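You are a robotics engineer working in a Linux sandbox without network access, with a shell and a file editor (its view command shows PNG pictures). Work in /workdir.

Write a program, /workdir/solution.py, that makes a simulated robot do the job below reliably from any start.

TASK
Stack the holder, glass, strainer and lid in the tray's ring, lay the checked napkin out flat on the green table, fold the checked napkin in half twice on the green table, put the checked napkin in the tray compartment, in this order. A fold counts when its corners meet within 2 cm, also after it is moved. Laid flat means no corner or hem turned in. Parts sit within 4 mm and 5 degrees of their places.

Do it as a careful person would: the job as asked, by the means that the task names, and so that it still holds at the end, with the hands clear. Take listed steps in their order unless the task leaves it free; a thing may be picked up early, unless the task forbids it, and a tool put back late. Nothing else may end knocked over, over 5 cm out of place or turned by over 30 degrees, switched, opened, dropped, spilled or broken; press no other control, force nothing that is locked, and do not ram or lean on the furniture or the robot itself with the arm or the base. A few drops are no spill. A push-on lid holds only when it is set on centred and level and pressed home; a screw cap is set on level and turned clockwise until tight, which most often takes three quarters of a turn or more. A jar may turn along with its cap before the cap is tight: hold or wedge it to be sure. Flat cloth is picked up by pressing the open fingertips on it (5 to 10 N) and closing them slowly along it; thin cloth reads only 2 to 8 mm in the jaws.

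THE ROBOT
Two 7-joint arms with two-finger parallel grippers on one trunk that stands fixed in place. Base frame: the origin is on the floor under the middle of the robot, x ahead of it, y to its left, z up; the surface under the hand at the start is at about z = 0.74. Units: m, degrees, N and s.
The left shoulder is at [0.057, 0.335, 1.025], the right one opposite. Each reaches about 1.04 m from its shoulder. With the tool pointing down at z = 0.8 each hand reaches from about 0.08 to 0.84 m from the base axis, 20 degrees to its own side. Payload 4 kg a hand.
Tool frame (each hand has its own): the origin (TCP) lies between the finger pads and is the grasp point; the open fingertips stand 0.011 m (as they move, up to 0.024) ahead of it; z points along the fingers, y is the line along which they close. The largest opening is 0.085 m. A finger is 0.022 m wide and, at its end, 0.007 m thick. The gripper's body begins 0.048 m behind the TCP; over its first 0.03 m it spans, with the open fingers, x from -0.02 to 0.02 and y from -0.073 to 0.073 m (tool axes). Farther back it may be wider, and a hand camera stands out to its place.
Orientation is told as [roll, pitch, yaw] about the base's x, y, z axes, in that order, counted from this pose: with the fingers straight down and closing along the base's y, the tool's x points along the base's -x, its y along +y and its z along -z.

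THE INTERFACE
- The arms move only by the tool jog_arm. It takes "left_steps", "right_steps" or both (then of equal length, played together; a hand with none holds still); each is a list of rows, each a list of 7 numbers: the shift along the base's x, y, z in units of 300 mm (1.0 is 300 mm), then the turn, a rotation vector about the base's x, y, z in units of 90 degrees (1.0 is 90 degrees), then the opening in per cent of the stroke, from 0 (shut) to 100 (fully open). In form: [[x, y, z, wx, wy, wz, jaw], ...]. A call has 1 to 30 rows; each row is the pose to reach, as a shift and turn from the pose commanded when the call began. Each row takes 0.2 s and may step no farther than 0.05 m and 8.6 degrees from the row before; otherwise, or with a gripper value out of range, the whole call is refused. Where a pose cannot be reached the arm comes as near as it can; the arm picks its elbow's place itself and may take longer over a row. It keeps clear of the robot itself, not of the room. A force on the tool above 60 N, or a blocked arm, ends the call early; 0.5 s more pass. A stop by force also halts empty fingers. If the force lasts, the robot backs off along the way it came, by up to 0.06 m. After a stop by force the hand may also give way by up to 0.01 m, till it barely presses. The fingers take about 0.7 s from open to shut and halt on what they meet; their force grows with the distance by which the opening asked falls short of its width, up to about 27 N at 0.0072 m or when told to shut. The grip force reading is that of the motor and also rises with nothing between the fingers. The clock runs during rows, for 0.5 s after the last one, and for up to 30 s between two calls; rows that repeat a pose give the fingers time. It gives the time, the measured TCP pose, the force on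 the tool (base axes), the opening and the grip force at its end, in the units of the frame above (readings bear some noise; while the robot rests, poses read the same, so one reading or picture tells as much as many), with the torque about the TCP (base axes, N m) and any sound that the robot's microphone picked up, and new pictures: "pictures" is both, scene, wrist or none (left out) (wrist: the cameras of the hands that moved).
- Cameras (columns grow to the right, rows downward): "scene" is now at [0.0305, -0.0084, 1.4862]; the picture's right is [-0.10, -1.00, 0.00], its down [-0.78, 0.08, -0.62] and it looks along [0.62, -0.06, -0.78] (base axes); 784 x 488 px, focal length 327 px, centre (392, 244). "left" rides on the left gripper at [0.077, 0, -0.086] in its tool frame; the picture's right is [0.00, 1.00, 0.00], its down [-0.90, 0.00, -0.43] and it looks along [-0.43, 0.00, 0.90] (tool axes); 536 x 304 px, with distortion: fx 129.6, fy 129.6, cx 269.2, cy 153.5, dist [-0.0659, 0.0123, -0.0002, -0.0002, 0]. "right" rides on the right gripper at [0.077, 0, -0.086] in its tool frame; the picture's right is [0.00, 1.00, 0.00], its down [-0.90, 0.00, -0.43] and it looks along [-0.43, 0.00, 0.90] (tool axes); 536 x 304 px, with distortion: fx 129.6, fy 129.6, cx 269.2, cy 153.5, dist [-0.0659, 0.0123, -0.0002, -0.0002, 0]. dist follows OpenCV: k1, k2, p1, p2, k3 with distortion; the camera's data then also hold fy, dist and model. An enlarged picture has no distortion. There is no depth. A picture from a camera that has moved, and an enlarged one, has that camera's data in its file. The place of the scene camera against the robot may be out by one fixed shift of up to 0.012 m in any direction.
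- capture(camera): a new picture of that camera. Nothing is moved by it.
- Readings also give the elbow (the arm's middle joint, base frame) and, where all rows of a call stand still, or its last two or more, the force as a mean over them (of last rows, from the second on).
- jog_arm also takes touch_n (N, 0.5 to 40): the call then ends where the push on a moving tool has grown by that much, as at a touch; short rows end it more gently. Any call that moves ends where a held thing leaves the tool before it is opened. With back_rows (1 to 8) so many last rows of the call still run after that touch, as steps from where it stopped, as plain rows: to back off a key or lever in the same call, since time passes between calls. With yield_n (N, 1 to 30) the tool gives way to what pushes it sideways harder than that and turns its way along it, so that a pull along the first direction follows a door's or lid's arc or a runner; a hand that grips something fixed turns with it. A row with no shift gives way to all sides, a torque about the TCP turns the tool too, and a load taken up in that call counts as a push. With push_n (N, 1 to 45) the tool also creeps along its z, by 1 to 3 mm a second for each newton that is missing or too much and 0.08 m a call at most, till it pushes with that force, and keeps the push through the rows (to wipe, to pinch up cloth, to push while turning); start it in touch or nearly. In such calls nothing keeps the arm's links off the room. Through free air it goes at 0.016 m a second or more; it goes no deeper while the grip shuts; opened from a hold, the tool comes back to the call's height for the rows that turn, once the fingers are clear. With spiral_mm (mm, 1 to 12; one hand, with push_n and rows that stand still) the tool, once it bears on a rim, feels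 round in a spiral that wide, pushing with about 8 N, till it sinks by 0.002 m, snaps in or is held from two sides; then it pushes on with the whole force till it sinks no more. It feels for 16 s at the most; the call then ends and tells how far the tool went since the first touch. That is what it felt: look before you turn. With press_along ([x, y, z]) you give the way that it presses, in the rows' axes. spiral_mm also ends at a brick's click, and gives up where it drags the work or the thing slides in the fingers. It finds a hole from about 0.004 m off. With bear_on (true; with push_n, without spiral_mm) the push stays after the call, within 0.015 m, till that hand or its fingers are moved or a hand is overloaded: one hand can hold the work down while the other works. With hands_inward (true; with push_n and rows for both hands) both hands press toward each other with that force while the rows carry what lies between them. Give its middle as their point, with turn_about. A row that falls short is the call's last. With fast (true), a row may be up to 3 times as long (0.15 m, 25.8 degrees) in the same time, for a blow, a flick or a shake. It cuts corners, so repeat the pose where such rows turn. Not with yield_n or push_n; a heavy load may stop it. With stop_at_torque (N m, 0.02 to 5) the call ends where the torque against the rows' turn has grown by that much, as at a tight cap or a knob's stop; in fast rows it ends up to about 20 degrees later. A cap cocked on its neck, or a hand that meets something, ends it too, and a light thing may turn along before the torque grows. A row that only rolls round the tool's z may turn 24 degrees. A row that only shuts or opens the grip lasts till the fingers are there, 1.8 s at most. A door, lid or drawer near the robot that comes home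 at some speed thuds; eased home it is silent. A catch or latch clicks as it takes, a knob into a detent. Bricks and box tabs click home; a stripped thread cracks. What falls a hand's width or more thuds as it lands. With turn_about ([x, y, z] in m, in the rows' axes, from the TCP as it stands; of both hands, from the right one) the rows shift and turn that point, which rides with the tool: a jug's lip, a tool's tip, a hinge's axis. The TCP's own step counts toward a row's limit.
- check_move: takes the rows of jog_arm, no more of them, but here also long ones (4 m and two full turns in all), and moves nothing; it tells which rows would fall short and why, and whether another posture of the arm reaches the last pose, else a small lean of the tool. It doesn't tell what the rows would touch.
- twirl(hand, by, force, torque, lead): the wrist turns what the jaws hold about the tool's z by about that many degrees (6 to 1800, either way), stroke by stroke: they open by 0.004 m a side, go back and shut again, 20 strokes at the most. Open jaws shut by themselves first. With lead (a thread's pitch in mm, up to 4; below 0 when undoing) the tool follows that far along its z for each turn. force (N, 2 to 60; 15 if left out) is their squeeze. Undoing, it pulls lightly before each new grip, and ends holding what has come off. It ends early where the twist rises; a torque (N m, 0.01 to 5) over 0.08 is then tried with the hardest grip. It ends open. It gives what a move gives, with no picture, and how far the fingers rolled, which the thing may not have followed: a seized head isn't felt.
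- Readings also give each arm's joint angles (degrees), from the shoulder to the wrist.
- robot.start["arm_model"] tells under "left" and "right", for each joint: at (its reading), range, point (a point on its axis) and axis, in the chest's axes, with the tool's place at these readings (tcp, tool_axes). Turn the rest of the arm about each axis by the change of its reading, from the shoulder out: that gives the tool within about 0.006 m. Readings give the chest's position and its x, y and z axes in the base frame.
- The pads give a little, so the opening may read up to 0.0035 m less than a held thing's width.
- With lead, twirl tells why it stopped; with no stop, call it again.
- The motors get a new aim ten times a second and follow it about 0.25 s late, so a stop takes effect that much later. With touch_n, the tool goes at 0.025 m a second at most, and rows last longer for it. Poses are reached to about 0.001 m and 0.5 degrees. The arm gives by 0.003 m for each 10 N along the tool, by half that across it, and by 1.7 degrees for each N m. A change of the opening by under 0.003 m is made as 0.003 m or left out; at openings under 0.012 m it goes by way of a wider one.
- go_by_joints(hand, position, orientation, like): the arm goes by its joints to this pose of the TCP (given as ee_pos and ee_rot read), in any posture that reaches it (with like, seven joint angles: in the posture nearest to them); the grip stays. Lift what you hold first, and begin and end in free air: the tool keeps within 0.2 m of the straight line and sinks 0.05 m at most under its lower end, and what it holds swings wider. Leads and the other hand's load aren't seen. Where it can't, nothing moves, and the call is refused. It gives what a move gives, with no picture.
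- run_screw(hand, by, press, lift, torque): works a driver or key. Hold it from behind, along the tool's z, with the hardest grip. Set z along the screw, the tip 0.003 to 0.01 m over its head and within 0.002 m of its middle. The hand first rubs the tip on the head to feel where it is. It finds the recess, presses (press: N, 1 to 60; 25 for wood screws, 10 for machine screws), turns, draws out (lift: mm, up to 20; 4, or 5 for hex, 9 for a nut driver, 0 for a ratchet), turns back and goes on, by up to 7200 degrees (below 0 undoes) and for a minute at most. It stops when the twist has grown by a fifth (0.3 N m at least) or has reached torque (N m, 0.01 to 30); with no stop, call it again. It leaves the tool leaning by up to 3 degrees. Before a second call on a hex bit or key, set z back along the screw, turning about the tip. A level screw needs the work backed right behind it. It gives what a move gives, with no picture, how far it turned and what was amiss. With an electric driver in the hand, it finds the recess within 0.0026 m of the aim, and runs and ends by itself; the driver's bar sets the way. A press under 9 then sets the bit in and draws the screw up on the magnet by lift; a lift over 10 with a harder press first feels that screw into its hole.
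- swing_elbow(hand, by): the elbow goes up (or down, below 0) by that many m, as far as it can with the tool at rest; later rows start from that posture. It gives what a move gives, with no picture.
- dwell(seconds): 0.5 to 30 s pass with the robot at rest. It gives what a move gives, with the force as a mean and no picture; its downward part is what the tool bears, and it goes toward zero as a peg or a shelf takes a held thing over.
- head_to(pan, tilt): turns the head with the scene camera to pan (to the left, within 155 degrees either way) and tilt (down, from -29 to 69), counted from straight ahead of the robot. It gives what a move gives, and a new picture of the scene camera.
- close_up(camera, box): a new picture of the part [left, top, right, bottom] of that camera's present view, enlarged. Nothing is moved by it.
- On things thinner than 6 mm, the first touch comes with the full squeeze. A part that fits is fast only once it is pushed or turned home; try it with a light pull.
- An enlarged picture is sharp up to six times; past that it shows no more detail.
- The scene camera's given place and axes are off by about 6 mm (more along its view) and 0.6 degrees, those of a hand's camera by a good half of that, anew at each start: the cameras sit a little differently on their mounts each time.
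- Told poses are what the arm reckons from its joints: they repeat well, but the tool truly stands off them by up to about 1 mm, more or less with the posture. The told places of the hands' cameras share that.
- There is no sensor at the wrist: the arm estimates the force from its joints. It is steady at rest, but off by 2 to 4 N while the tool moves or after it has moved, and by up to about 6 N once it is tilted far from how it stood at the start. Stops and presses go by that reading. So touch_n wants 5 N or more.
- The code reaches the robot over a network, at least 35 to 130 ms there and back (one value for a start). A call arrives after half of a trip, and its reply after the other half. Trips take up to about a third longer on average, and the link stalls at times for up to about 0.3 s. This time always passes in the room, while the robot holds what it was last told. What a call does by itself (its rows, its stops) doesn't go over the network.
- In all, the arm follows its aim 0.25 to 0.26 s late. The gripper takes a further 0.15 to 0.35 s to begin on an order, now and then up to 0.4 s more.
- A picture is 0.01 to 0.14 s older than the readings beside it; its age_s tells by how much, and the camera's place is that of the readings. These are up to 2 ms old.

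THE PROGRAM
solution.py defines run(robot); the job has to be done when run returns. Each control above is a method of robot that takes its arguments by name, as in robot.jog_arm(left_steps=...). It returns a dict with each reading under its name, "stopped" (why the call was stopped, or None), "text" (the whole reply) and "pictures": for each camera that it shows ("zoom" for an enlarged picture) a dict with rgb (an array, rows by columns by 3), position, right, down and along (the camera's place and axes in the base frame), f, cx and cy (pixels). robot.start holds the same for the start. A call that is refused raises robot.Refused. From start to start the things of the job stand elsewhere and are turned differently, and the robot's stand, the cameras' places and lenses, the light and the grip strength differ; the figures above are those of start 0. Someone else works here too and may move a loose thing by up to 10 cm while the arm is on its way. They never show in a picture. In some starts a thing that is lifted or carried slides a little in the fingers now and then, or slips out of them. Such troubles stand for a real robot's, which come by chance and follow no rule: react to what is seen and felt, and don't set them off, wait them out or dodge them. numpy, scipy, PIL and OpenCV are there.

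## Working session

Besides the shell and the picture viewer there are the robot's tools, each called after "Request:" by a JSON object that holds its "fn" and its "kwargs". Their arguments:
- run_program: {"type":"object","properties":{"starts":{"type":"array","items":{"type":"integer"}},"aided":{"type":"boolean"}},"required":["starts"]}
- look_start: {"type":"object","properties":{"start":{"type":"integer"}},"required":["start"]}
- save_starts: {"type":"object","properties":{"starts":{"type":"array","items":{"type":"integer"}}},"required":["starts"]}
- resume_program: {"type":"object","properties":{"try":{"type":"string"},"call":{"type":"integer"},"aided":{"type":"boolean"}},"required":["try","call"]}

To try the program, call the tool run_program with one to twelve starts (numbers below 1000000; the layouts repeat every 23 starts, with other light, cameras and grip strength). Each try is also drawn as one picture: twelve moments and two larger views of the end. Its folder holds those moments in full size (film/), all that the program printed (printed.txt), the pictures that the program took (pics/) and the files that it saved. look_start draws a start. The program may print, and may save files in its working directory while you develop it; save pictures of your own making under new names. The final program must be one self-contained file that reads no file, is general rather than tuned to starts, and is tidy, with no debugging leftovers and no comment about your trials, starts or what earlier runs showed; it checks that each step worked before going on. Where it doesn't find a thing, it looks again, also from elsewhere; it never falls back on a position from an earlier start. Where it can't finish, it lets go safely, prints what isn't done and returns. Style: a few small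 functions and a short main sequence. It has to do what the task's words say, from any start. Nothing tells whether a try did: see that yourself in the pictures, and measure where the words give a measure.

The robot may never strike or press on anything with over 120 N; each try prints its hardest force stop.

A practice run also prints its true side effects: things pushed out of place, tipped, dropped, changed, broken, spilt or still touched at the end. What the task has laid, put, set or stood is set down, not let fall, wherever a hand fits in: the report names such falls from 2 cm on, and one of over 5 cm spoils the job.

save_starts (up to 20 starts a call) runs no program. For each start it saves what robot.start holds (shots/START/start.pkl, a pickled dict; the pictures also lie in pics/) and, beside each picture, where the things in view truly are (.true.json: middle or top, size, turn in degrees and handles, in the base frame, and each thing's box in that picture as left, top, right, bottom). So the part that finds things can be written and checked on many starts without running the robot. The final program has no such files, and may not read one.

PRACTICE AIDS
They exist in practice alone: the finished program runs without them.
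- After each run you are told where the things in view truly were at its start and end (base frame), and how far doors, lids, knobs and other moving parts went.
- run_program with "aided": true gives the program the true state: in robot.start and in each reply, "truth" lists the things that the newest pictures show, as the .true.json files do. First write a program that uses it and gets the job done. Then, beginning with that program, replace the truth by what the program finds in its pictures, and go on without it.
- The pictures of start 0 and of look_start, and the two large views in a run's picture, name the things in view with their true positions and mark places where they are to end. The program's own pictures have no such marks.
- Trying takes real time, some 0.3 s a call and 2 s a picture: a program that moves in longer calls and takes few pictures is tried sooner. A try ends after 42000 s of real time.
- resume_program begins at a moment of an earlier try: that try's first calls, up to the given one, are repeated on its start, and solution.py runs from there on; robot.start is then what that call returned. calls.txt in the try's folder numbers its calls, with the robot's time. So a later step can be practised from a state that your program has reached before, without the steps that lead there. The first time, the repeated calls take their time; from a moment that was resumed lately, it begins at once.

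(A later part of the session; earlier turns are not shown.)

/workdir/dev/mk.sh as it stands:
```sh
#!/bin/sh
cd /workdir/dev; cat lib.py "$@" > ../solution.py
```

```bash
cd /workdir/src; ls -la . old; cat mk.sh; cat core.py
```

```text
.:
total 180
drwxr-xr-x 3 agent agent  4096 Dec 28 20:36 .
drwxr-xr-x 8 agent agent  4096 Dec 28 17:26 ..
-rw-r--r-- 1 agent agent  8233 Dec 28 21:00 core.py
-rw-r--r-- 1 agent agent  4044 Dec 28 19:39 dbg.py
-rw-r--r-- 1 agent agent   941 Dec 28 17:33 dd.py
-rw-r--r-- 1 agent agent 10471 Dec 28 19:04 fold.py
-rw-r--r-- 1 agent agent   266 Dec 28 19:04 lg.py
-rwxr-xr-x 1 agent agent   125 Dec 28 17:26 mk.sh
-rw-r--r-- 1 agent agent   793 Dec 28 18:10 n7.py
-rw-r--r-- 1 agent agent   838 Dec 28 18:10 n8.py
-rw-r--r-- 1 agent agent  5076 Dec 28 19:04 napkin.py
drwxr-xr-x 2 agent agent  4096 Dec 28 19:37 old
-rw-r--r-- 1 agent agent 11546 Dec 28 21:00 parts.py
-rwxr-xr-x 1 agent agent   182 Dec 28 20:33 pp.sh
-rw-r--r-- 1 agent agent 12990 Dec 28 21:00 see.py
-rw-r--r-- 1 agent agent 14001 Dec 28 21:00 stack.py
-rw-r--r-- 1 agent agent   827 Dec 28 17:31 t0.py
-rw-r--r-- 1 agent agent   860 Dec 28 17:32 t1.py
-rw-r--r-- 1 agent agent   836 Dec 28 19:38 t10.py
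-rw-r--r-- 1 agent agent   562 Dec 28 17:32 t2.py
-rw-r--r-- 1 agent agent  2348 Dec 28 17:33 t3.py
-rw-r--r-- 1 agent agent  1452 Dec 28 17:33 t4.py
-rw-r--r-- 1 agent agent  1422 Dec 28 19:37 t5.py
-rw-r--r-- 1 agent agent   721 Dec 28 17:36 t6.py
-rw-r--r-- 1 agent agent   361 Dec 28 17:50 t7.py
-rw-r--r-- 1 agent agent  2255 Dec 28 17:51 t8.py
-rw-r--r-- 1 agent agent   887 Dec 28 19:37 t9.py
-rw-r--r-- 1 agent agent  2304 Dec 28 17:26 x1.py
-rw-r--r-- 1 agent agent   333 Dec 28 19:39 x2.py
-rw-r--r-- 1 agent agent   377 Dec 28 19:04 x3.py
-rw-r--r-- 1 agent agent   272 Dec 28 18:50 x4.py
-rw-r--r-- 1 agent agent  1002 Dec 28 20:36 x5.py

old:
total 148
drwxr-xr-x 2 agent agent  4096 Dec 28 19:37 .
drwxr-xr-x 3 agent agent  4096 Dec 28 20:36 ..
-rw-r--r-- 1 agent agent  8034 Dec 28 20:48 core.py
-rw-r--r-- 1 agent agent  4004 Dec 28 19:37 dbg.py
-rw-r--r-- 1 agent agent   941 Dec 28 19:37 dd.py
-rw-r--r-- 1 agent agent 10471 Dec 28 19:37 fold.py
-rw-r--r-- 1 agent agent   266 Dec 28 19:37 lg.py
-rw-r--r-- 1 agent agent   793 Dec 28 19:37 n7.py
-rw-r--r-- 1 agent agent   838 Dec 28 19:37 n8.py
-rw-r--r-- 1 agent agent  5076 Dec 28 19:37 napkin.py
-rw-r--r-- 1 agent agent 11192 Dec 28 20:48 parts.py
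-rw-r--r-- 1 agent agent  9356 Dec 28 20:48 see.py
-rw-r--r-- 1 agent agent 14461 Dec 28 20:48 stack.py
-rw-r--r-- 1 agent agent   827 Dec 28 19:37 t0.py
-rw-r--r-- 1 agent agent   860 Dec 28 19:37 t1.py
-rw-r--r-- 1 agent agent   562 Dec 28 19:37 t2.py
-rw-r--r-- 1 agent agent  2348 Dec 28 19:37 t3.py
-rw-r--r-- 1 agent agent  1452 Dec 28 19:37 t4.py
-rw-r--r-- 1 agent agent  1412 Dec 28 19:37 t5.py
-rw-r--r-- 1 agent agent   721 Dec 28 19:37 t6.py
-rw-r--r-- 1 agent agent   361 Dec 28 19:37 t7.py
-rw-r--r-- 1 agent agent  2255 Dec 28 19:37 t8.py
-rw-r--r-- 1 agent agent  2304 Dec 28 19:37 x1.py
-rw-r--r-- 1 agent agent   770 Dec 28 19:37 x2.py
-rw-r--r-- 1 agent agent   377 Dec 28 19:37 x3.py
-rw-r--r-- 1 agent agent   272 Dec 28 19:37 x4.py
#!/bin/sh
cd /workdir/src; cat "$@" > ../solution.py; python3 -c "import ast;ast.parse(open('/workdir/solution.py').read())"
import cv2
import numpy as np
from scipy.optimize import least_squares
from scipy.spatial.transform import Rotation

HANDS = ("left", "right")
UP = np.array([0.0, 0.0, 1.0])
TABLE = 0.74
STROKE = 0.085
SHOULDER = {"left": np.array([0.057, 0.335, 1.025]), "right": np.array([0.057, -0.335, 1.025])}
FINGERS_DOWN = np.diag([-1.0, 1.0, -1.0])


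class Trouble(Exception):
    """A step did not work out."""


class Slipped(Trouble):
    """What a hand held has left it."""


# ---------------------------------------------------------------- geometry

def norm(v):
    return np.linalg.norm(v, axis=-1)


def unit(v):
    v = np.asarray(v, float)
    return v / (norm(v)[..., None] + 1e-12)


def level(v):
    return np.asarray(v, float) * [1, 1, 0]


def heading(v):
    return np.degrees(np.arctan2(v[1], v[0]))


def towards(degrees):
    return np.array([np.cos(np.radians(degrees)), np.sin(np.radians(degrees)), 0.0])


def leftward(way):
    return np.cross(UP, way)


def turn(axis, degrees):
    return Rotation.from_rotvec(unit(axis) * np.radians(degrees)).as_matrix()


def angle(a, b):
    return np.degrees(np.arccos(np.clip(unit(a) @ unit(b), -1, 1)))


def tool(yaw, pitch=0.0):
    """Tool axes: fingers down, turned by yaw, leaning to the camera's side by pitch."""
    return turn(UP, yaw) @ FINGERS_DOWN @ turn([0, 1, 0], pitch)


def bearing(hand, point):
    return heading(point - SHOULDER[hand])


def wrap(degrees):
    return (degrees + 180) % 360 - 180


def align(a, b):
    """The smallest turn that takes direction a to direction b."""
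    return turn(np.cross(a, b), angle(a, b))


def yaw_of(axes):
    return heading(-(align(axes[:, 2], -UP) @ axes)[:, 0])


def twist(hand, position, axes):
    """About how far the last joint stands from the middle of its range."""
    return wrap(bearing(hand, position) - 180 - yaw_of(axes))


def stretch(hand, position, axes):
    """Distance from shoulder to wrist."""
    return norm(position - 0.3095 * axes[:, 2] - SHOULDER[hand])


def reachable(hand, position, axes):
    return 0.255 < stretch(hand, position, axes) < 0.712 and abs(twist(hand, position, axes)) < 150


def fingertips(width):
    """How far the fingertips stand ahead of the TCP at this opening."""
    return 0.0245 - 0.0135 * (width / STROKE) ** 2.2


TIP = fingertips(0)


def within_reach(hand, tip, axes, hinge=None):
    """These axes, leaning away from the shoulder as far as it takes to get the shut fingertips to tip."""
    hinge = -leftward(level(tip - SHOULDER[hand])) if hinge is None else hinge
    for lean in range(0, 56):
        leaning = turn(hinge, lean) @ axes
        if stretch(hand, tip - TIP * leaning[:, 2], leaning) < 0.703:
            return leaning
    return axes


def aloft(hand, point, axes, height):
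    """The pose that has the fingertips at this height over point."""
    tip = level(point) + UP * height
    axes = within_reach(hand, tip, axes)
    return tip - TIP * axes[:, 2], axes


# ---------------------------------------------------------------- arms

class Arms:
    """Moves the hands along straight lines and keeps the newest readings."""

    def __init__(self, robot):
        self.robot = robot
        self.state = robot.start
        self.jaw = {h: min(100.0, 100 * self.width(h) / STROKE) for h in HANDS}

    def pose(self, hand):
        axes = Rotation.from_euler("xyz", self.state[hand + "_ee_rot"], degrees=True).as_matrix()
        return np.array(self.state[hand + "_ee_pos"], float), axes @ FINGERS_DOWN

    def width(self, hand):
        return self.state[hand + "_gripper_width"]

    def wait(self, seconds):
        self.state = self.robot.dwell(seconds=seconds)

    def rows(self, paths, step, swing):
        """Cuts paths of (position, axes, jaw) into rows; None keeps a value."""
        now = {h: (*self.pose(h), self.jaw[h]) for h in paths}
        rows = {h: [] for h in paths}
        for points in zip(*paths.values()):
            goal = {h: [old if new is None else new for old, new in zip(now[h], (*p, None, None, None))]
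                    for h, p in zip(paths, points)}
            spin = {h: Rotation.from_matrix(goal[h][1] @ now[h][1].T).as_rotvec() for h in paths}
            need = max(max(norm(goal[h][0] - now[h][0]) / step, np.degrees(norm(spin[h])) / swing) for h in paths)
            count = max(1, int(np.ceil(need - 1e-6)))
            for h in paths:
                (p, axes, jaw), (p1, _, jaw1) = now[h], goal[h]
                rows[h] += [(p + t * (p1 - p), Rotation.from_rotvec(t * spin[h]).as_matrix() @ axes, jaw + t * (jaw1 - jaw))
                            for t in np.arange(1, count + 1) / count]
            now = goal
        return rows

    def go(self, paths, step=0.045, swing=8.0, **options):
        """Plays the paths of one or both hands together; tells why it stopped early, if it did."""
        rows = self.rows(paths, step, swing)
        while any(rows.values()):
            steps = {}
            for h in rows:
                p0, axes0 = self.pose(h)
                steps[h] = np.array([[*(p - p0) / 0.3, *Rotation.from_matrix(axes @ axes0.T).as_rotvec() / (np.pi / 2),
                                      np.clip(jaw, 0, 100)] for p, axes, jaw in rows[h][:30]])
            count = min(int(np.cumprod(norm(s[:, 3:6]) < 1.75).sum()) for s in steps.values())
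            self.state = self.robot.jog_arm(**{h + "_steps": s[:count].tolist() for h, s in steps.items()}, **options)
            for h in rows:
                self.jaw[h] = rows[h][count - 1][2]
                rows[h] = rows[h][count:]
            if "left the tool" in (self.state["stopped"] or ""):
                raise Slipped("what the hand held has slipped out")
            if self.state["stopped"]:
                return self.state["stopped"]
        return None

    def move(self, hand, position=None, axes=None, jaw=None, **options):
        return self.go({hand: [(position, axes, jaw)]}, **options)

    def arrived(self, hand, position, axes):
        p, now = self.pose(hand)
        return norm(p - position) < 0.005 and Rotation.from_matrix(axes @ now.T).magnitude() < 0.05

    def route(self, hand, position, axes, jaw):
        """A straight path that turns the hand the way round that its last joint allows."""
        p0, axes0 = self.pose(hand)
        joint = self.state[hand + "_joint angles"][6] * (1 if hand == "left" else -1)
        twist0 = joint + wrap(twist(hand, p0, axes0) - joint)
        spin = wrap(bearing(hand, position) - bearing(hand, p0)) - twist(hand, position, axes) + twist0
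        lean0, lean1 = (Rotation.from_matrix(align(-UP, a[:, 2])).as_rotvec() for a in (axes0, axes))
        count = int(max(norm(position - p0) / 0.044, (abs(spin) + np.degrees(norm(lean1 - lean0))) / 7.9)) + 1
        return [(p0 + t * (position - p0),
                 Rotation.from_rotvec(lean0 + t * (lean1 - lean0)).as_matrix() @ tool(yaw_of(axes0) + t * spin), jaw)
                for t in np.arange(1, count + 1) / count]

    def travel(self, goals, jaw=None):
        """Takes hands through free air to their (position, axes)."""
        paths = {h: self.route(h, *goal, jaw) for h, goal in goals.items()}
        count = max(map(len, paths.values()))
        self.go({h: path + path[-1:] * (count - len(path)) for h, path in paths.items()})
        for hand, (position, axes) in goals.items():
            if not self.arrived(hand, position, axes):
                self.go({hand: self.route(hand, position, axes, jaw)})
            if not self.arrived(hand, position, axes):
                self.change_posture(hand, position, axes)

    def change_posture(self, hand, position, axes):
        side = 1 if hand == "left" else -1
        like = [-side * bearing(hand, position), 35, 0, 80, 0, 65, side * twist(hand, position, axes)]
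        orientation = Rotation.from_matrix(axes @ FINGERS_DOWN).as_euler("xyz", degrees=True)
        try:
            self.state = self.robot.go_by_joints(hand=hand, position=position.tolist(),
                                                 orientation=orientation.tolist(), like=[float(q) for q in like])
        except self.robot.Refused:
            raise Trouble(f"the {hand} hand cannot get where it is needed") from None
```

```bash
cd /workdir/src; cat see.py
```

```text
# ---------------------------------------------------------------- cameras

CAMERAS = ("scene", *HANDS)


class View:
    """A picture with its camera. Colours are scaled so that the table reads (1, 1, 1)."""

    def __init__(self, picture, green, fix=np.zeros(6)):
        image = cv2.GaussianBlur((picture["rgb"].astype(np.float32) + 3) / np.float32(green), (0, 0), 0.7)
        table = image[(np.abs(redness(image)) < 0.07) & (np.abs(blueness(image)) < 0.07)]
        self.image = image / (np.median(table[:, 1]) if len(table) > 500 else np.float32(1))
        self.told = np.array(picture["position"]), np.array([picture[k] for k in ("right", "down", "along")]).T
        self.f, self.middle = picture["f"], np.array([picture["cx"], picture["cy"]])
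        self.correct(fix)

    def correct(self, fix):
        """Applies the error of the camera's mount: a shift and a turn in its own axes."""
        position, axes = self.told
        self.fix = fix
        self.position = position + axes @ fix[:3]
        self.axes = axes @ Rotation.from_rotvec(fix[3:]).as_matrix()

    def scale(self, point):
        """Pixels to a metre at this point."""
        return self.f / norm(point - self.position)

    def project(self, points):
        q = (points - self.position) @ self.axes
        return self.middle + self.f * q[..., :2] / np.maximum(q[..., 2:], 1e-3)

    def onto(self, pixels, z):
        q = (pixels - self.middle) / self.f
        rays = q @ self.axes[:, :2].T + self.axes[:, 2]
        return self.position + rays * (z - self.position[2]) / rays[..., 2:]

    def sample(self, pixels, image=None):
        """Colours at these pixels; NaN outside the picture."""
        image = self.image if image is None else image
        flat = np.float32(pixels).reshape(-1, 2)
        grid = np.resize(flat, (len(flat) // 1024 + 1, 1024, 2))
        values = cv2.remap(image, grid, None, cv2.INTER_LINEAR, borderValue=(np.nan,) * 4)
        return values.reshape(-1, *image.shape[2:])[:len(flat)].reshape(pixels.shape[:-1] + image.shape[2:])

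    def across(self, points, tangents):
        """Pixels of points on a line, and the line's normals in the picture."""
        pixels = self.project(points)
        along = unit(self.project(points + 1e-4 * tangents) - pixels)
        return pixels, np.stack([-along[..., 1], along[..., 0]], -1)


class Eyes:
    """Takes enlarged pictures with the scene camera and the hands' cameras."""

    def __init__(self, robot, arms):
        self.robot, self.arms = robot, arms
        self.raw = dict(robot.start["pictures"])
        self.poses = {h: arms.pose(h) for h in HANDS}
        self.green = dict.fromkeys(CAMERAS)
        self.fix = dict.fromkeys(CAMERAS, np.zeros(6))

    def picture(self, camera, point=None, half=None):
        """The whole view, or the part that shows half (m) to every side of point."""
        raw = self.raw[camera]
        size = np.array(raw["rgb"].shape[1::-1])
        middle, span = size / 2, size / 2
        if point is not None:
            if camera in HANDS:
                (p0, axes0), (p, axes) = self.poses[camera], self.arms.pose(camera)
                point = p0 + axes0 @ axes.T @ (point - p)
            view = View(raw, (1, 1, 1), self.fix[camera])
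            span = span * min(1, half * view.f / max(0.05, (point - view.position) @ view.axes[:, 2]) / span[1])
            middle = np.clip(view.project(point), span, size - span)
        box = [int(round(v)) for v in (*(middle - span), *(middle + span))]
        return self.robot.close_up(camera=camera, box=box)["pictures"]["zoom"]

    def look(self, camera, point=None, half=None):
        picture = self.picture(camera, point, half)
        if self.green[camera] is None:
            self.green[camera] = table_green(picture)
        return View(picture, self.green[camera], self.fix[camera])

    def both(self, point, half=0.075):
        return [self.look("scene", point, half + 0.025), self.look("left", point, half)]

    def calibrate(self, hand):
        """Measures how a hand's camera sits on its mount; tells whether that worked."""
        position, axes = self.arms.pose(hand)
        fix = fit_fingers(View(self.picture(hand, position, 0.036), (128, 128, 128)), position, axes)
        if fix is not None:
            self.fix[hand] = fix
        return fix is not None

    def shift_scene(self, shift):
        """Corrects the scene camera's place by a shift in the base frame."""
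        self.fix["scene"] = self.fix["scene"] + np.append(shift @ View(self.raw["scene"], (1, 1, 1)).axes, np.zeros(3))

    def turn_head(self, pan, tilt):
        self.arms.state = self.robot.head_to(pan=pan, tilt=tilt)
        self.raw["scene"] = self.arms.state["pictures"]["scene"]


def redness(colour):
    return np.log(colour[..., 0] / colour[..., 1])


def blueness(colour):
    return np.log(colour[..., 2] / colour[..., 1])


def table_green(picture):
    """The commonest colour at table height in front of the robot."""
    view = View(picture, (1, 1, 1))
    colours = view.sample(view.project(plan_grid(0.01)), picture["rgb"] + np.float32(3)).reshape(-1, 3)
    colours = colours[(colours[:, 1] > 45) & (redness(colours) < 0.05) & (blueness(colours) < -0.05)]
    if len(colours) < 300:
        raise Trouble("the green table is not in view")
    return np.median(colours, 0)


def plan_grid(cell, z=TABLE, low=(0.25, -0.8), high=(1.05, 0.8)):
    x, y = np.meshgrid(np.arange(low[0], high[0], cell), np.arange(low[1], high[1], cell), indexing="ij")
    return np.stack([x, y, np.full_like(x, z)], -1)


def peak(profiles, offsets):
    """Where each profile is highest, between its samples, and how high."""
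    profiles = np.nan_to_num(profiles)
    best = profiles[:, 1:-1].argmax(1) + 1
    a, b, c = (profiles[np.arange(len(best)), best + k] for k in (-1, 0, 1))
    shift = np.clip(0.5 * (a - c) / np.minimum(a - 2 * b + c, -1e-9), -1, 1)
    return offsets[best] + shift * (offsets[1] - offsets[0]), b


PAD_EDGES = np.array([[(9.5, 47, 10.2), (9.5, 43.5, 10.2)], [(5, 42.6, 11.5), (-5, 42.6, 11.5)],
                      [(-11, 42.6, 2), (-11, 42.6, -20)], [(11, 44.1, -20), (11, 44.1, 2)]]) / 1000


def fit_fingers(view, position, axes):
    """The error of a hand camera's mount, by the edges of the wide open fingers; None if they are not clear."""
    lines = position + np.concatenate([PAD_EDGES, PAD_EDGES[:, ::-1] * [1, -1, 1]]) @ axes.T
    points = np.linspace(lines[:, 0], lines[:, 1], 8, axis=1).reshape(-1, 3)
    normals = view.across(points, np.repeat(unit(lines[:, 1] - lines[:, 0]), 8, 0))[1]
    shifts = np.mgrid[-9:9:0.5, -9:9:0.5, -18:18].reshape(3, -1).T / 1000
    pixels, light = view.project(points - (shifts @ view.axes.T)[:, None]), np.log(view.image).mean(2)
    contrast = np.nan_to_num(view.sample(pixels + 2.5 * normals, light) - view.sample(pixels - 2.5 * normals, light))
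    fix = np.append(shifts[np.clip(contrast, -0.5, 0.5).mean(1).argmax()], np.zeros(3))

    def misfit(fix):
        view.correct(fix)
        errors = ((view.project(points) - found) * normals).sum(1) * (strength > 0.01)
        return np.append(errors, fix / [0.002, 0.002, 0.004, 0.005, 0.005, 0.005])

    offsets = np.arange(-3.5, 3.6, 0.5)
    for _ in range(3):
        view.correct(fix)
        pixels = view.project(points)
        colours = view.sample(pixels[:, None] + normals[:, None] * offsets[:, None])
        offset, strength = peak(norm(np.gradient(colours, axis=1)), offsets)
        found = pixels + normals * offset[:, None]
        fix = least_squares(misfit, fix, loss="soft_l1", x_scale=0.003).x
    return fix if np.mean((np.abs(misfit(fix)[:-6]) < 0.6) & (strength > 0.01)) > 0.6 else None


# ---------------------------------------------------------------- the tray

TRAY_SIZE = np.array([0.336, 0.236, 0.02])


def spot_tray(view):
    """Rough (x, y, yaw) of a wooden rectangle with green all round it."""
    cell = 0.005
    grid = plan_grid(cell, TABLE + 0.01)
    red = np.nan_to_num(redness(view.sample(view.project(grid))), nan=0.3)
    wood, green = np.float32(np.abs(red - 0.52) < 0.15), np.float32(np.abs(red) < 0.15)
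    offsets = plan_grid(cell, 0, (-0.25, -0.25), (0.251, 0.251))
    best = 0, None
    for yaw in range(-90, 90, 3):
        out = (np.abs(offsets @ turn(UP, yaw)) - TRAY_SIZE / 2)[..., :2].max(-1)
        inside, around = np.float32((out < -0.005) & (out > -0.05)), np.float32((out > 0.008) & (out < 0.025))
        score = cv2.filter2D(wood, -1, inside / inside.sum()) * cv2.filter2D(green, -1, around / around.sum())
        if score.max() > best[0]:
            best = score.max(), np.array([*grid.reshape(-1, 3)[score.argmax(), :2], yaw])
    return best[1] if best[0] > 0.45 else None


def tray_outline(tray, view):
    """Points on the tray's outline as seen from this camera, in the tray's frame, with their outward directions."""
    eye = (view.position - [tray[0], tray[1], TABLE]) @ turn(UP, tray[2])
    points, outward = [], []
    for out in np.array([[1.0, 0, 0], [0, 1, 0], [-1, 0, 0], [0, -1, 0]]):
        side = np.cross(UP, out)
        reach, half = abs(out @ TRAY_SIZE) / 2, abs(side @ TRAY_SIZE) / 2 - 0.015
        height = 0 if eye @ out > reach else TRAY_SIZE[2]
        points += [out * reach + side * t + UP * height for t in np.linspace(-half, half, 40)]
        outward += [out] * 40
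    return np.array(points), np.array(outward)


def on_tray(tray, points):
    return points @ turn(UP, tray[2]).T + [tray[0], tray[1], TABLE]


def tray_edges(tray, view, reach):
    """Finds the step from wood to green within reach of the expected outline."""
    points, outward = tray_outline(tray, view)
    pixels, normals = view.across(on_tray(tray, points), leftward(outward) @ turn(UP, tray[2]).T)
    span = max(4.0, reach * view.scale(on_tray(tray, np.zeros(3))))
    offsets = np.arange(-span, span, 0.5)
    colour = view.sample(pixels[:, None] + normals[:, None] * offsets[:, None])
    beyond = view.sample(pixels[:, None] + normals[:, None] * (offsets[:, None] + 4))
    fall = -np.gradient(colour[..., 0] - colour[..., 1], axis=1) * (np.abs(redness(beyond)) < 0.17)
    offset, strength = peak(fall, offsets)
    good = strength > 0.02
    return points[good], (pixels + normals * offset[:, None])[good], normals[good]


def fit_tray(view, known=None):
    """The tray's (x, y, yaw) and the error of the camera's mount; None if the tray is not clear.

    With a known tray the mount is fitted to the tray's outline, otherwise the tray itself.
    """
    guess = spot_tray(view)
    if guess is None:
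        return None
    start = np.append(guess if known is None else known, view.fix)
    slack = np.array([0.05, 0.05, 10, 0, 0, 0, 0, 0, 0] if known is None else [0, 0, 0, 0.008, 0.008, 0.016, 0.008, 0.008, 0.008])
    guess[2] = start[2] + wrap(2 * (guess[2] - start[2])) / 2

    def misfit(change):
        x = start + slack * change
        view.correct(x[3:])
        return np.append(((view.project(on_tray(x, points)) - pixels) * normals).sum(1), change)

    change = np.zeros(9)
    for reach in (0.018, 0.006, 0.003, 0.003):
        points, pixels, normals = tray_edges(guess, view, reach)
        if len(points) < 50:
            return None
        change = least_squares(misfit, change, loss="soft_l1").x
        errors, guess = np.abs(misfit(change)), start + slack * change
    return (guess[:3], guess[3:]) if np.median(errors) < 1.0 and np.abs(change).max() < 4 else None


def parked(tray):
    """Where the hands wait, out of the scene camera's way to the right of the tray."""
    return {"left": (np.array([tray[0] - 0.1, max(0.1, tray[1]), 0.96]), tool(-255)),
            "right": (np.array([tray[0] - 0.085, tray[1] - 0.54, 0.96]), tool(-255))}


def measure_tray(arms, eyes):
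    """Calibrates the hands' cameras, measures the tray with one of them and calibrates the scene camera by it."""
    rough = spot_tray(eyes.look("scene"))
    if rough is None:
        return None
    middle = on_tray(rough, np.zeros(3))
    scene = eyes.look("scene", middle, 0.22)
    yaw = -90 if arms.state["left_joint angles"][6] < 0 else -270
    arms.travel({**parked(rough), "left": aloft("left", middle + 0.03 * towards(yaw), tool(yaw), 0.93)}, jaw=100)
    close = all(eyes.calibrate(hand) for hand in HANDS) and fit_tray(eyes.look("left", middle, 0.2))
    both = close and fit_tray(scene, close[0])
    if not both:
        return None
    tray, eyes.fix["scene"] = both
    return tray


def survey(arms, eyes):
    """Gives the tray's (x, y, yaw), looking again with the hands aside and the head turned if need be."""
    for pan in (0, 25, -25, 0):
        tray = measure_tray(arms, eyes)
        if tray is not None:
            return tray
        arms.travel({"left": (np.array([0.42, 0.55, 1.0]), tool(-90 if pan else -270)),
                     "right": (np.array([0.42, -0.55, 1.0]), tool(-255))})
        eyes.turn_head(pan, 50)
    raise Trouble("the tray is not to be seen")
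```

```bash
cd /workdir/src; cat napkin.py; cat fold.py
```

```text
# ---------------------------------------------------------------- seeing the napkin

SIDE = 0.314
CHECK = 0.0291


def leftward(way):
    return np.cross(UP, way)


class Napkin:
    """The napkin's outline, with its corners in the order near left, near right, far right, far left."""

    def __init__(self, view, outline):
        self.view, self.outline = view, outline
        self.area = cv2.contourArea(np.float32(outline[:, :2]))
        hull = outline[cv2.convexHull(np.float32(outline[:, :2]), returnPoints=False)[:, 0]]
        quads = [widest_quad(hull, start) for start in range(0, 90, 15)]
        corners = max(quads, key=lambda quad: cv2.contourArea(np.float32(quad[:, :2])))
        self.centre = corners.mean(0)
        canon = np.array([towards(135 + 90 * k) for k in range(4)])
        orders = [np.roll(corners, k, 0) for k in range(4)]
        self.corners = max(orders, key=lambda c: (unit(c - self.centre) * canon).sum() - 8 * max(0, 0.24 - norm(c[1] - c[2])))
        self.sides = norm(np.roll(self.corners, -1, 0) - self.corners)

    def inset(self, k, depth=0.02):
        return inset(self.corners, k, depth)

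    def span(self, point, way):
        """Where the line through point along way enters and leaves the cloth."""
        near = self.outline[np.abs((self.outline - point) @ leftward(way)) < 0.012]
        along = (near - point) @ way
        middle = (along.min() + along.max()) / 2
        return point + way * np.median(along[along < middle]), point + way * np.median(along[along >= middle])

    def ruler(self, k):
        """Points along the side from corner k, and how much cloth lies before each, counted in checks."""
        a, b = self.corners[k], self.corners[(k + 1) % 4]
        way, t = unit(b - a), np.arange(0, norm(b - a), 0.001)
        points = a + t[:, None] * way
        band = points[:, None] + np.arange(0.01, 0.01 + CHECK, 0.002)[:, None] * leftward(way)
        stripes = redness(self.view.sample(self.view.project(band))).mean(1)
        wave = (stripes - stripes.mean()) * np.exp(-2j * np.pi * t / CHECK) * np.clip(np.minimum(t, t[-1] - t) / 0.008, 0, 1)
        window = np.exp(-0.5 * (np.arange(-60, 61) / 20) ** 2)
        return points, t / CHECK + np.unwrap(np.angle(np.convolve(wave, window, "same"))) / (2 * np.pi)

    def middle_mark(self, k):
        """Where between two stripes the middle of this side and of the opposite one falls."""
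        marks = [sign * self.ruler(side)[1][[0, -1]].mean() for sign, side in ((1, k), (-1, (k + 2) % 4))]
        return np.angle(np.exp(2j * np.pi * np.array(marks)).sum()) / (2 * np.pi)

    def halfway(self, k, mark):
        """The point near the middle of the side from corner k where the checks show this mark."""
        points, checks = self.ruler(k)
        return points[np.abs(checks - mark - np.round(checks[[0, -1]].mean() - mark)).argmin()]

    def sharpness(self, k):
        """How far corner k stands out from the hems beside it."""
        near = self.outline[np.abs(norm(self.outline - self.corners[k]) - 0.014) < 0.002]
        out = unit(self.corners[k] - self.inset(k))
        sides = (near - self.corners[k]) @ leftward(out) > 0
        return np.mean([(self.corners[k] - near[sides == side].mean(0)) @ out for side in (True, False)])


def inset(corners, k, depth=0.02):
    return corners[k] + depth * (unit(corners[(k + 1) % 4] - corners[k]) + unit(corners[k - 1] - corners[k]))


def widest_quad(hull, start):
    """Four points of the hull, anticlockwise, that enclose as much as any near them."""
    quad = np.array([hull[(hull @ towards(start + 90 * k)).argmax()] for k in range(4)])
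    for k in list(range(4)) * 3:
        quad[k] = hull[(hull @ leftward(quad[k - 1] - quad[(k + 1) % 4])).argmax()]
    return quad


def spot_napkin(view, z=TABLE + 0.001):
    """The patch of red checks, if all of it is in view."""
    colour = view.image
    red = redness(colour)
    cloth = cv2.morphologyEx(np.uint8((red > 0.17) & (blueness(colour) > -0.14)), cv2.MORPH_OPEN, np.ones((5, 5)))
    checks = np.uint8((red > 0.75) & (cloth > 0))
    count, labels = cv2.connectedComponents(cloth)
    votes = np.bincount(labels[checks > 0], minlength=count)
    if votes.max() < 150:
        return None
    patch = np.uint8(labels == votes.argmax())
    pixels = max(cv2.findContours(patch, cv2.RETR_EXTERNAL, cv2.CHAIN_APPROX_NONE)[0], key=len)[:, 0]
    outline = view.onto(pixels, z)
    bare = cv2.distanceTransform(1 - checks, cv2.DIST_L2, 3)[patch > 0].max() * norm(outline[0] - view.position) / view.f
    if pixels.min() < 2 or (pixels.max(0) > np.array(patch.shape[::-1]) - 3).any() or bare > 0.05:
        return None
    return Napkin(view, outline)


def table_front(view, tray):
    """The x of the table's near edge to the right of the tray."""
    grid = plan_grid(0.002, TABLE, (0.15, tray[1] - 0.5), (tray[0], tray[1] - 0.15))
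    green = np.abs(redness(view.sample(view.project(grid)))) < 0.12
    solid = cv2.erode(np.uint8(green), np.ones((9, 1)), anchor=(0, 0)).mean(1) > 0.6
    return grid[solid.argmax(), 0, 0]


# ---------------------------------------------------------------- handling the napkin

TIP = fingertips(0)
HOVER = 0.92
ONE_LAYER = ((42, 42, 34, 26, 26), (18, 0))
TWO_LAYERS = ((50, 50, 42, 34, 26, 26), (18, 0))


def within_reach(hand, tip, axes, hinge=None):
    """These axes, leaning away from the shoulder as far as it takes to get the fingertips to tip."""
    hinge = -leftward(level(tip - SHOULDER[hand])) if hinge is None else hinge
    for lean in range(0, 56):
        leaning = turn(hinge, lean) @ axes
        if stretch(hand, tip - TIP * leaning[:, 2], leaning) < 0.703:
            return leaning
    return axes


def touching(point, axes, jaw, height):
    """The pose that has the fingertips' lowest edge at this height over point."""
    width = jaw / 100 * STROKE
    edge = fingertips(width) * axes[:, 2] - 0.011 * np.clip(axes[2, 0] / 0.04, -1, 1) * axes[:, 0]
    edge -= 0.007 * np.clip(axes[2, 1] / 0.1, -1, 1) * axes[:, 1]
    return level(point) + UP * height - edge, axes, jaw


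def abreast(way, pitches):
    """Axes for two hands that stand side by side along way and close across it."""
    return {h: tool(heading(way) - 180, pitch) for h, pitch in zip(HANDS, pitches)}


class Folder:
    """Spreads, folds and puts away the napkin with both hands."""

    def __init__(self, arms, eyes, tray):
        self.arms, self.eyes, self.tray = arms, eyes, tray
        self.front = table_front(eyes.look("scene"), tray)
        self.left = min(on_tray(tray, TRAY_SIZE * [i, j, 0] / 2)[1] for i in (-1, 1) for j in (-1, 1))
        self.middle = np.array([self.front + 0.21, self.left - 0.21, TABLE])

    def tips(self, hand):
        position, axes = self.arms.pose(hand)
        return position + TIP * axes[:, 2]

    def aloft(self, hand, point, axes, height=HOVER):
        tip = level(point) + UP * height
        axes = within_reach(hand, tip, axes)
        return tip - TIP * axes[:, 2], axes

    def stand_back(self):
        """Takes both hands up and out of the scene camera's way."""
        arms = self.arms
        arms.go({h: [self.aloft(h, self.tips(h), arms.pose(h)[1])] for h in HANDS if self.tips(h)[2] < HOVER - 0.01})
        parked = {"left": (np.array([self.front + 0.1, max(0.1, self.left + 0.1), 0.96]), tool(-255)),
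                  "right": (np.array([self.front + 0.12, self.left - 0.42, 0.96]), tool(-255))}
        if not all(arms.arrived(h, *parked[h]) for h in HANDS):
            arms.travel(parked)

    def look(self, tag=''):
        self.stand_back()
        for half in (0.22, 0.34):
            view = self.eyes.look("scene", self.middle, half)
            napkin = spot_napkin(view)
            if napkin:
                seen(tag, napkin, self)
                return napkin
        raise Trouble("the napkin is not to be seen")

    def press_on(self, holds, jaw, force):
        """Sets the fingertips on the cloth; gives the options that keep them pressed there."""
        arms = self.arms
        arms.travel({h: self.aloft(h, *hold) for h, hold in holds.items()}, jaw=jaw)
        arms.go({h: [touching(*hold, jaw, 0.785)] for h, hold in holds.items()})
        offset = max(arms.state[h + "_force"][2] for h in holds)
        arms.go({h: [touching(*hold, jaw, TABLE + 0.004)] for h, hold in holds.items()}, step=0.021)
        return dict(push_n=force + max(0.0, offset), press_along=[0, 0, -1])

    def drag(self, starts, ends):
        """Presses two points of the cloth with shut fingertips and slides them over the table."""
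        arms = self.arms
        way = towards(np.clip(heading(starts[1] - starts[0]), -115, -65))
        close = min(norm(starts[1] - starts[0]), norm(ends[1] - ends[0])) < 0.22
        holds = {}
        for (h, axes), a, b in zip(abreast(way, (18, -12) if close else (6, -6)).items(), starts, ends):
            holds[h] = a, within_reach(h, max(a, b, key=lambda p: norm(p - SHOULDER[h])) + 0.04 * UP, axes)
        pressing = self.press_on(holds, 0, 6)
        arms.go({h: [()] * 3 for h in HANDS}, **pressing)
        arms.go({h: [(arms.pose(h)[0] + level(b - a),)] for h, a, b in zip(HANDS, starts, ends)}, step=0.015, **pressing)
        for h in holds: show(arms, h, 'dragged')

    def spread(self):
        """Pulls the napkin out into a square beside the tray."""
        square = np.array([[0, 0, 0], [0, -SIDE, 0], [SIDE, -SIDE, 0], [SIDE, 0, 0]]) + [self.front + 0.025, self.left - 0.04, TABLE]
        square += [[0, 0.002, 0], [0, -0.002, 0], [0.015, -0.002, 0], [0.015, 0.002, 0]]
        napkin = self.look('start')
        for attempt, pair in enumerate([(0, 1), (3, 2)]):
            if attempt:
                self.drag([napkin.inset(k, 0.045) for k in pair], [napkin.inset(k, 0.07) for k in pair])
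                napkin = self.look('in')
            self.drag([napkin.inset(k) for k in pair], [inset(square, k) for k in pair])
            napkin = self.look('out')
        return napkin

    def pinch(self, holds, stages, force, toward=np.zeros(3)):
        """Gathers a ridge of cloth between the fingers of each hand, closing them in stages."""
        arms = self.arms
        pressing = self.press_on(holds, stages[0][0], force)
        for stage in stages:
            paths = {}
            for h, (_, axes) in holds.items():
                tip = arms.pose(h)[0] + axes[:, 2] * fingertips(arms.jaw[h] / 100 * STROKE)
                paths[h] = [(tip + toward * (arms.jaw[h] - jaw) / 200 * STROKE - axes[:, 2] * fingertips(jaw / 100 * STROKE) + 0.001 * level(axes[:, 0]) * (k % 2 == 0 and jaw > 0),
                             axes, jaw) for k, jaw in enumerate(stage)]
            arms.go(paths, **pressing)
        for h in holds: show(arms, h, 'pinched'); wrist(self,h)

    def swing(self, stations, spread=0.0):
        """Carries the held edge through stations of (middle, height, heading, rolls of the hands)."""
        tips = {h: self.tips(h) for h in HANDS}
        line = level(tips["right"] - tips["left"])
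        paths = {}
        for side, h in zip((-1, 1), HANDS):
            paths[h] = []
            for middle, height, way, rolls in stations:
                axes = turn(towards(way), -rolls[side > 0]) @ tool(way - 180, self.pitch[h])
                paths[h].append(self.aloft(h, middle + side * towards(way) * (norm(line) + spread) / 2, axes, TABLE + height))
        self.arms.go(paths, step=0.035)
        for h, path in paths.items():
            if not self.arms.arrived(h,*path[-1]): print('   SHORT',path[-1][0]); show(self.arms, h, 'swung')

    def let_go(self, way):
        arms = self.arms
        arms.go({h: [(arms.pose(h)[0] + 0.001 * k * (way + UP), None, jaw) for k, jaw in enumerate((15, 30, 30, 30), 1)]
                 + [(arms.pose(h)[0] + 0.015 * way + 0.04 * UP,)] for h in HANDS})

    def take_across(self, ends, insets, pitches, stages, force):
        """Pinches both ends of a fold line and lifts them until the two halves hang."""
        way = unit(ends[1] - ends[0])
        points = ends[0] + insets[0] * way, ends[1] - insets[1] * way
        holds = {h: (p, within_reach(h, p + 0.04 * UP, axes, -leftward(way)))
                 for (h, axes), p in zip(abreast(way, pitches).items(), points)}
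        self.pitch = dict(zip(HANDS, pitches))
        self.pinch(holds, stages, force)
        c=peek(self,'pinched'); print('   along',[(np.round((c-self.tips(h))@leftward(way)*1000)).tolist() for h in HANDS],'aim',[round((self.tips(h)-p)@leftward(way)*1000,1) for h,p in zip(HANDS,points)])
        middle = (self.tips("left") + self.tips("right")) / 2
        self.swing([(middle, height, heading(way), (0, 0)) for height in (0.03, 0.175)], spread=0.003)
        peek(self,'hang')
        return middle, heading(way)

    def first_fold(self, napkin):
        mark, self.mark = napkin.middle_mark(1), napkin.middle_mark(0)
        left, right = napkin.halfway(3, -mark), napkin.halfway(1, mark)
        print('halfway',left-napkin.corners[[0,3]].mean(0),right-napkin.corners[[1,2]].mean(0),mark,self.mark)
        middle, way = self.take_across(napkin.span(left, unit(right - left)), (0.005, 0.005), (12, -12), ONE_LAYER, 8)
        end, ahead = np.array([self.front + 0.03 + SIDE / 2, self.left - 0.055, TABLE]), towards(90)
        start = end - 0.19 * ahead
        self.swing([((middle + start) / 2, 0.175, way / 2, (20, 5)), (start, 0.175, 0, (35, 10))]
                   + [(end - back * ahead, height, 0, (roll, 10)) for back, height, roll in ((0.155, 0.14, 35), (0.08, 0.08, 30), (0, 0.012, 20))])
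        self.let_go(ahead)
        return self.look('fold1')

    def second_fold(self, napkin):
        crease = unit(napkin.corners[3] - napkin.corners[0])
        ends = napkin.span(napkin.halfway(1, self.mark), -leftward(crease)); print('ends',ends,crease)
        middle, way = self.take_across(ends, (-0.002, 0.0035), (14, -12), TWO_LAYERS, 8)
        end, ahead = np.array([max(0.47, self.front + 0.07), middle[1], TABLE]), towards(180)
        self.swing([(end - back * ahead, height, -90, (-r, -r)) for back, height, r in ((0.19, 0.175, 0), (0.155, 0.14, 5), (0.08, 0.08, 15), (0, 0.014, 25))])
        self.let_go(ahead)
        return self.look('fold2')

    def put_away(self, napkin):
        way = unit(napkin.corners[1] - napkin.corners[0])
        inward = leftward(way)
        crease = napkin.span(napkin.centre, inward)[0]
        ends = napkin.span(crease + 0.03 * inward, way)
        points = ends[0] + 0.012 * way - 0.025 * inward, ends[1] - 0.008 * way - 0.025 * inward
        self.pitch = dict(zip(HANDS, (16, -10)))
        holds = {h: (p, axes) for (h, axes), p in zip(abreast(way, (16, -10)).items(), points)}
        self.pinch(holds, ((50, 50, 42, 34, 26, 26), (18, 9, 0)), 8, inward)
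        peek(self,'pinched')
        middle = (self.tips("left") + self.tips("right")) / 2
        ahead = -towards(self.tray[2])
        end = on_tray(self.tray, np.array([-0.052 - 0.07, 0, 0]))
        course = self.tray[2] - 90
        self.swing([(middle, 0.03, heading(way), (0, 0)), (middle + 0.08 * inward, 0.2, heading(way), (0, 0))])
        peek(self,'hang')
        self.swing([(end - 0.13 * ahead, 0.2, course, (0, 0)), (end - 0.165 * ahead, 0.18, course, (0, 0))])
        self.swing([(end - back * ahead, height, course, (-r, -r)) for back, height, r in ((0.145, 0.14, 5), (0.075, 0.085, 12), (0, 0.02, 20))])
        self.let_go(ahead)
        self.stand_back()
        self.middle = self.middle + [0, 0.2, 0]
        peek(self,'end')
```

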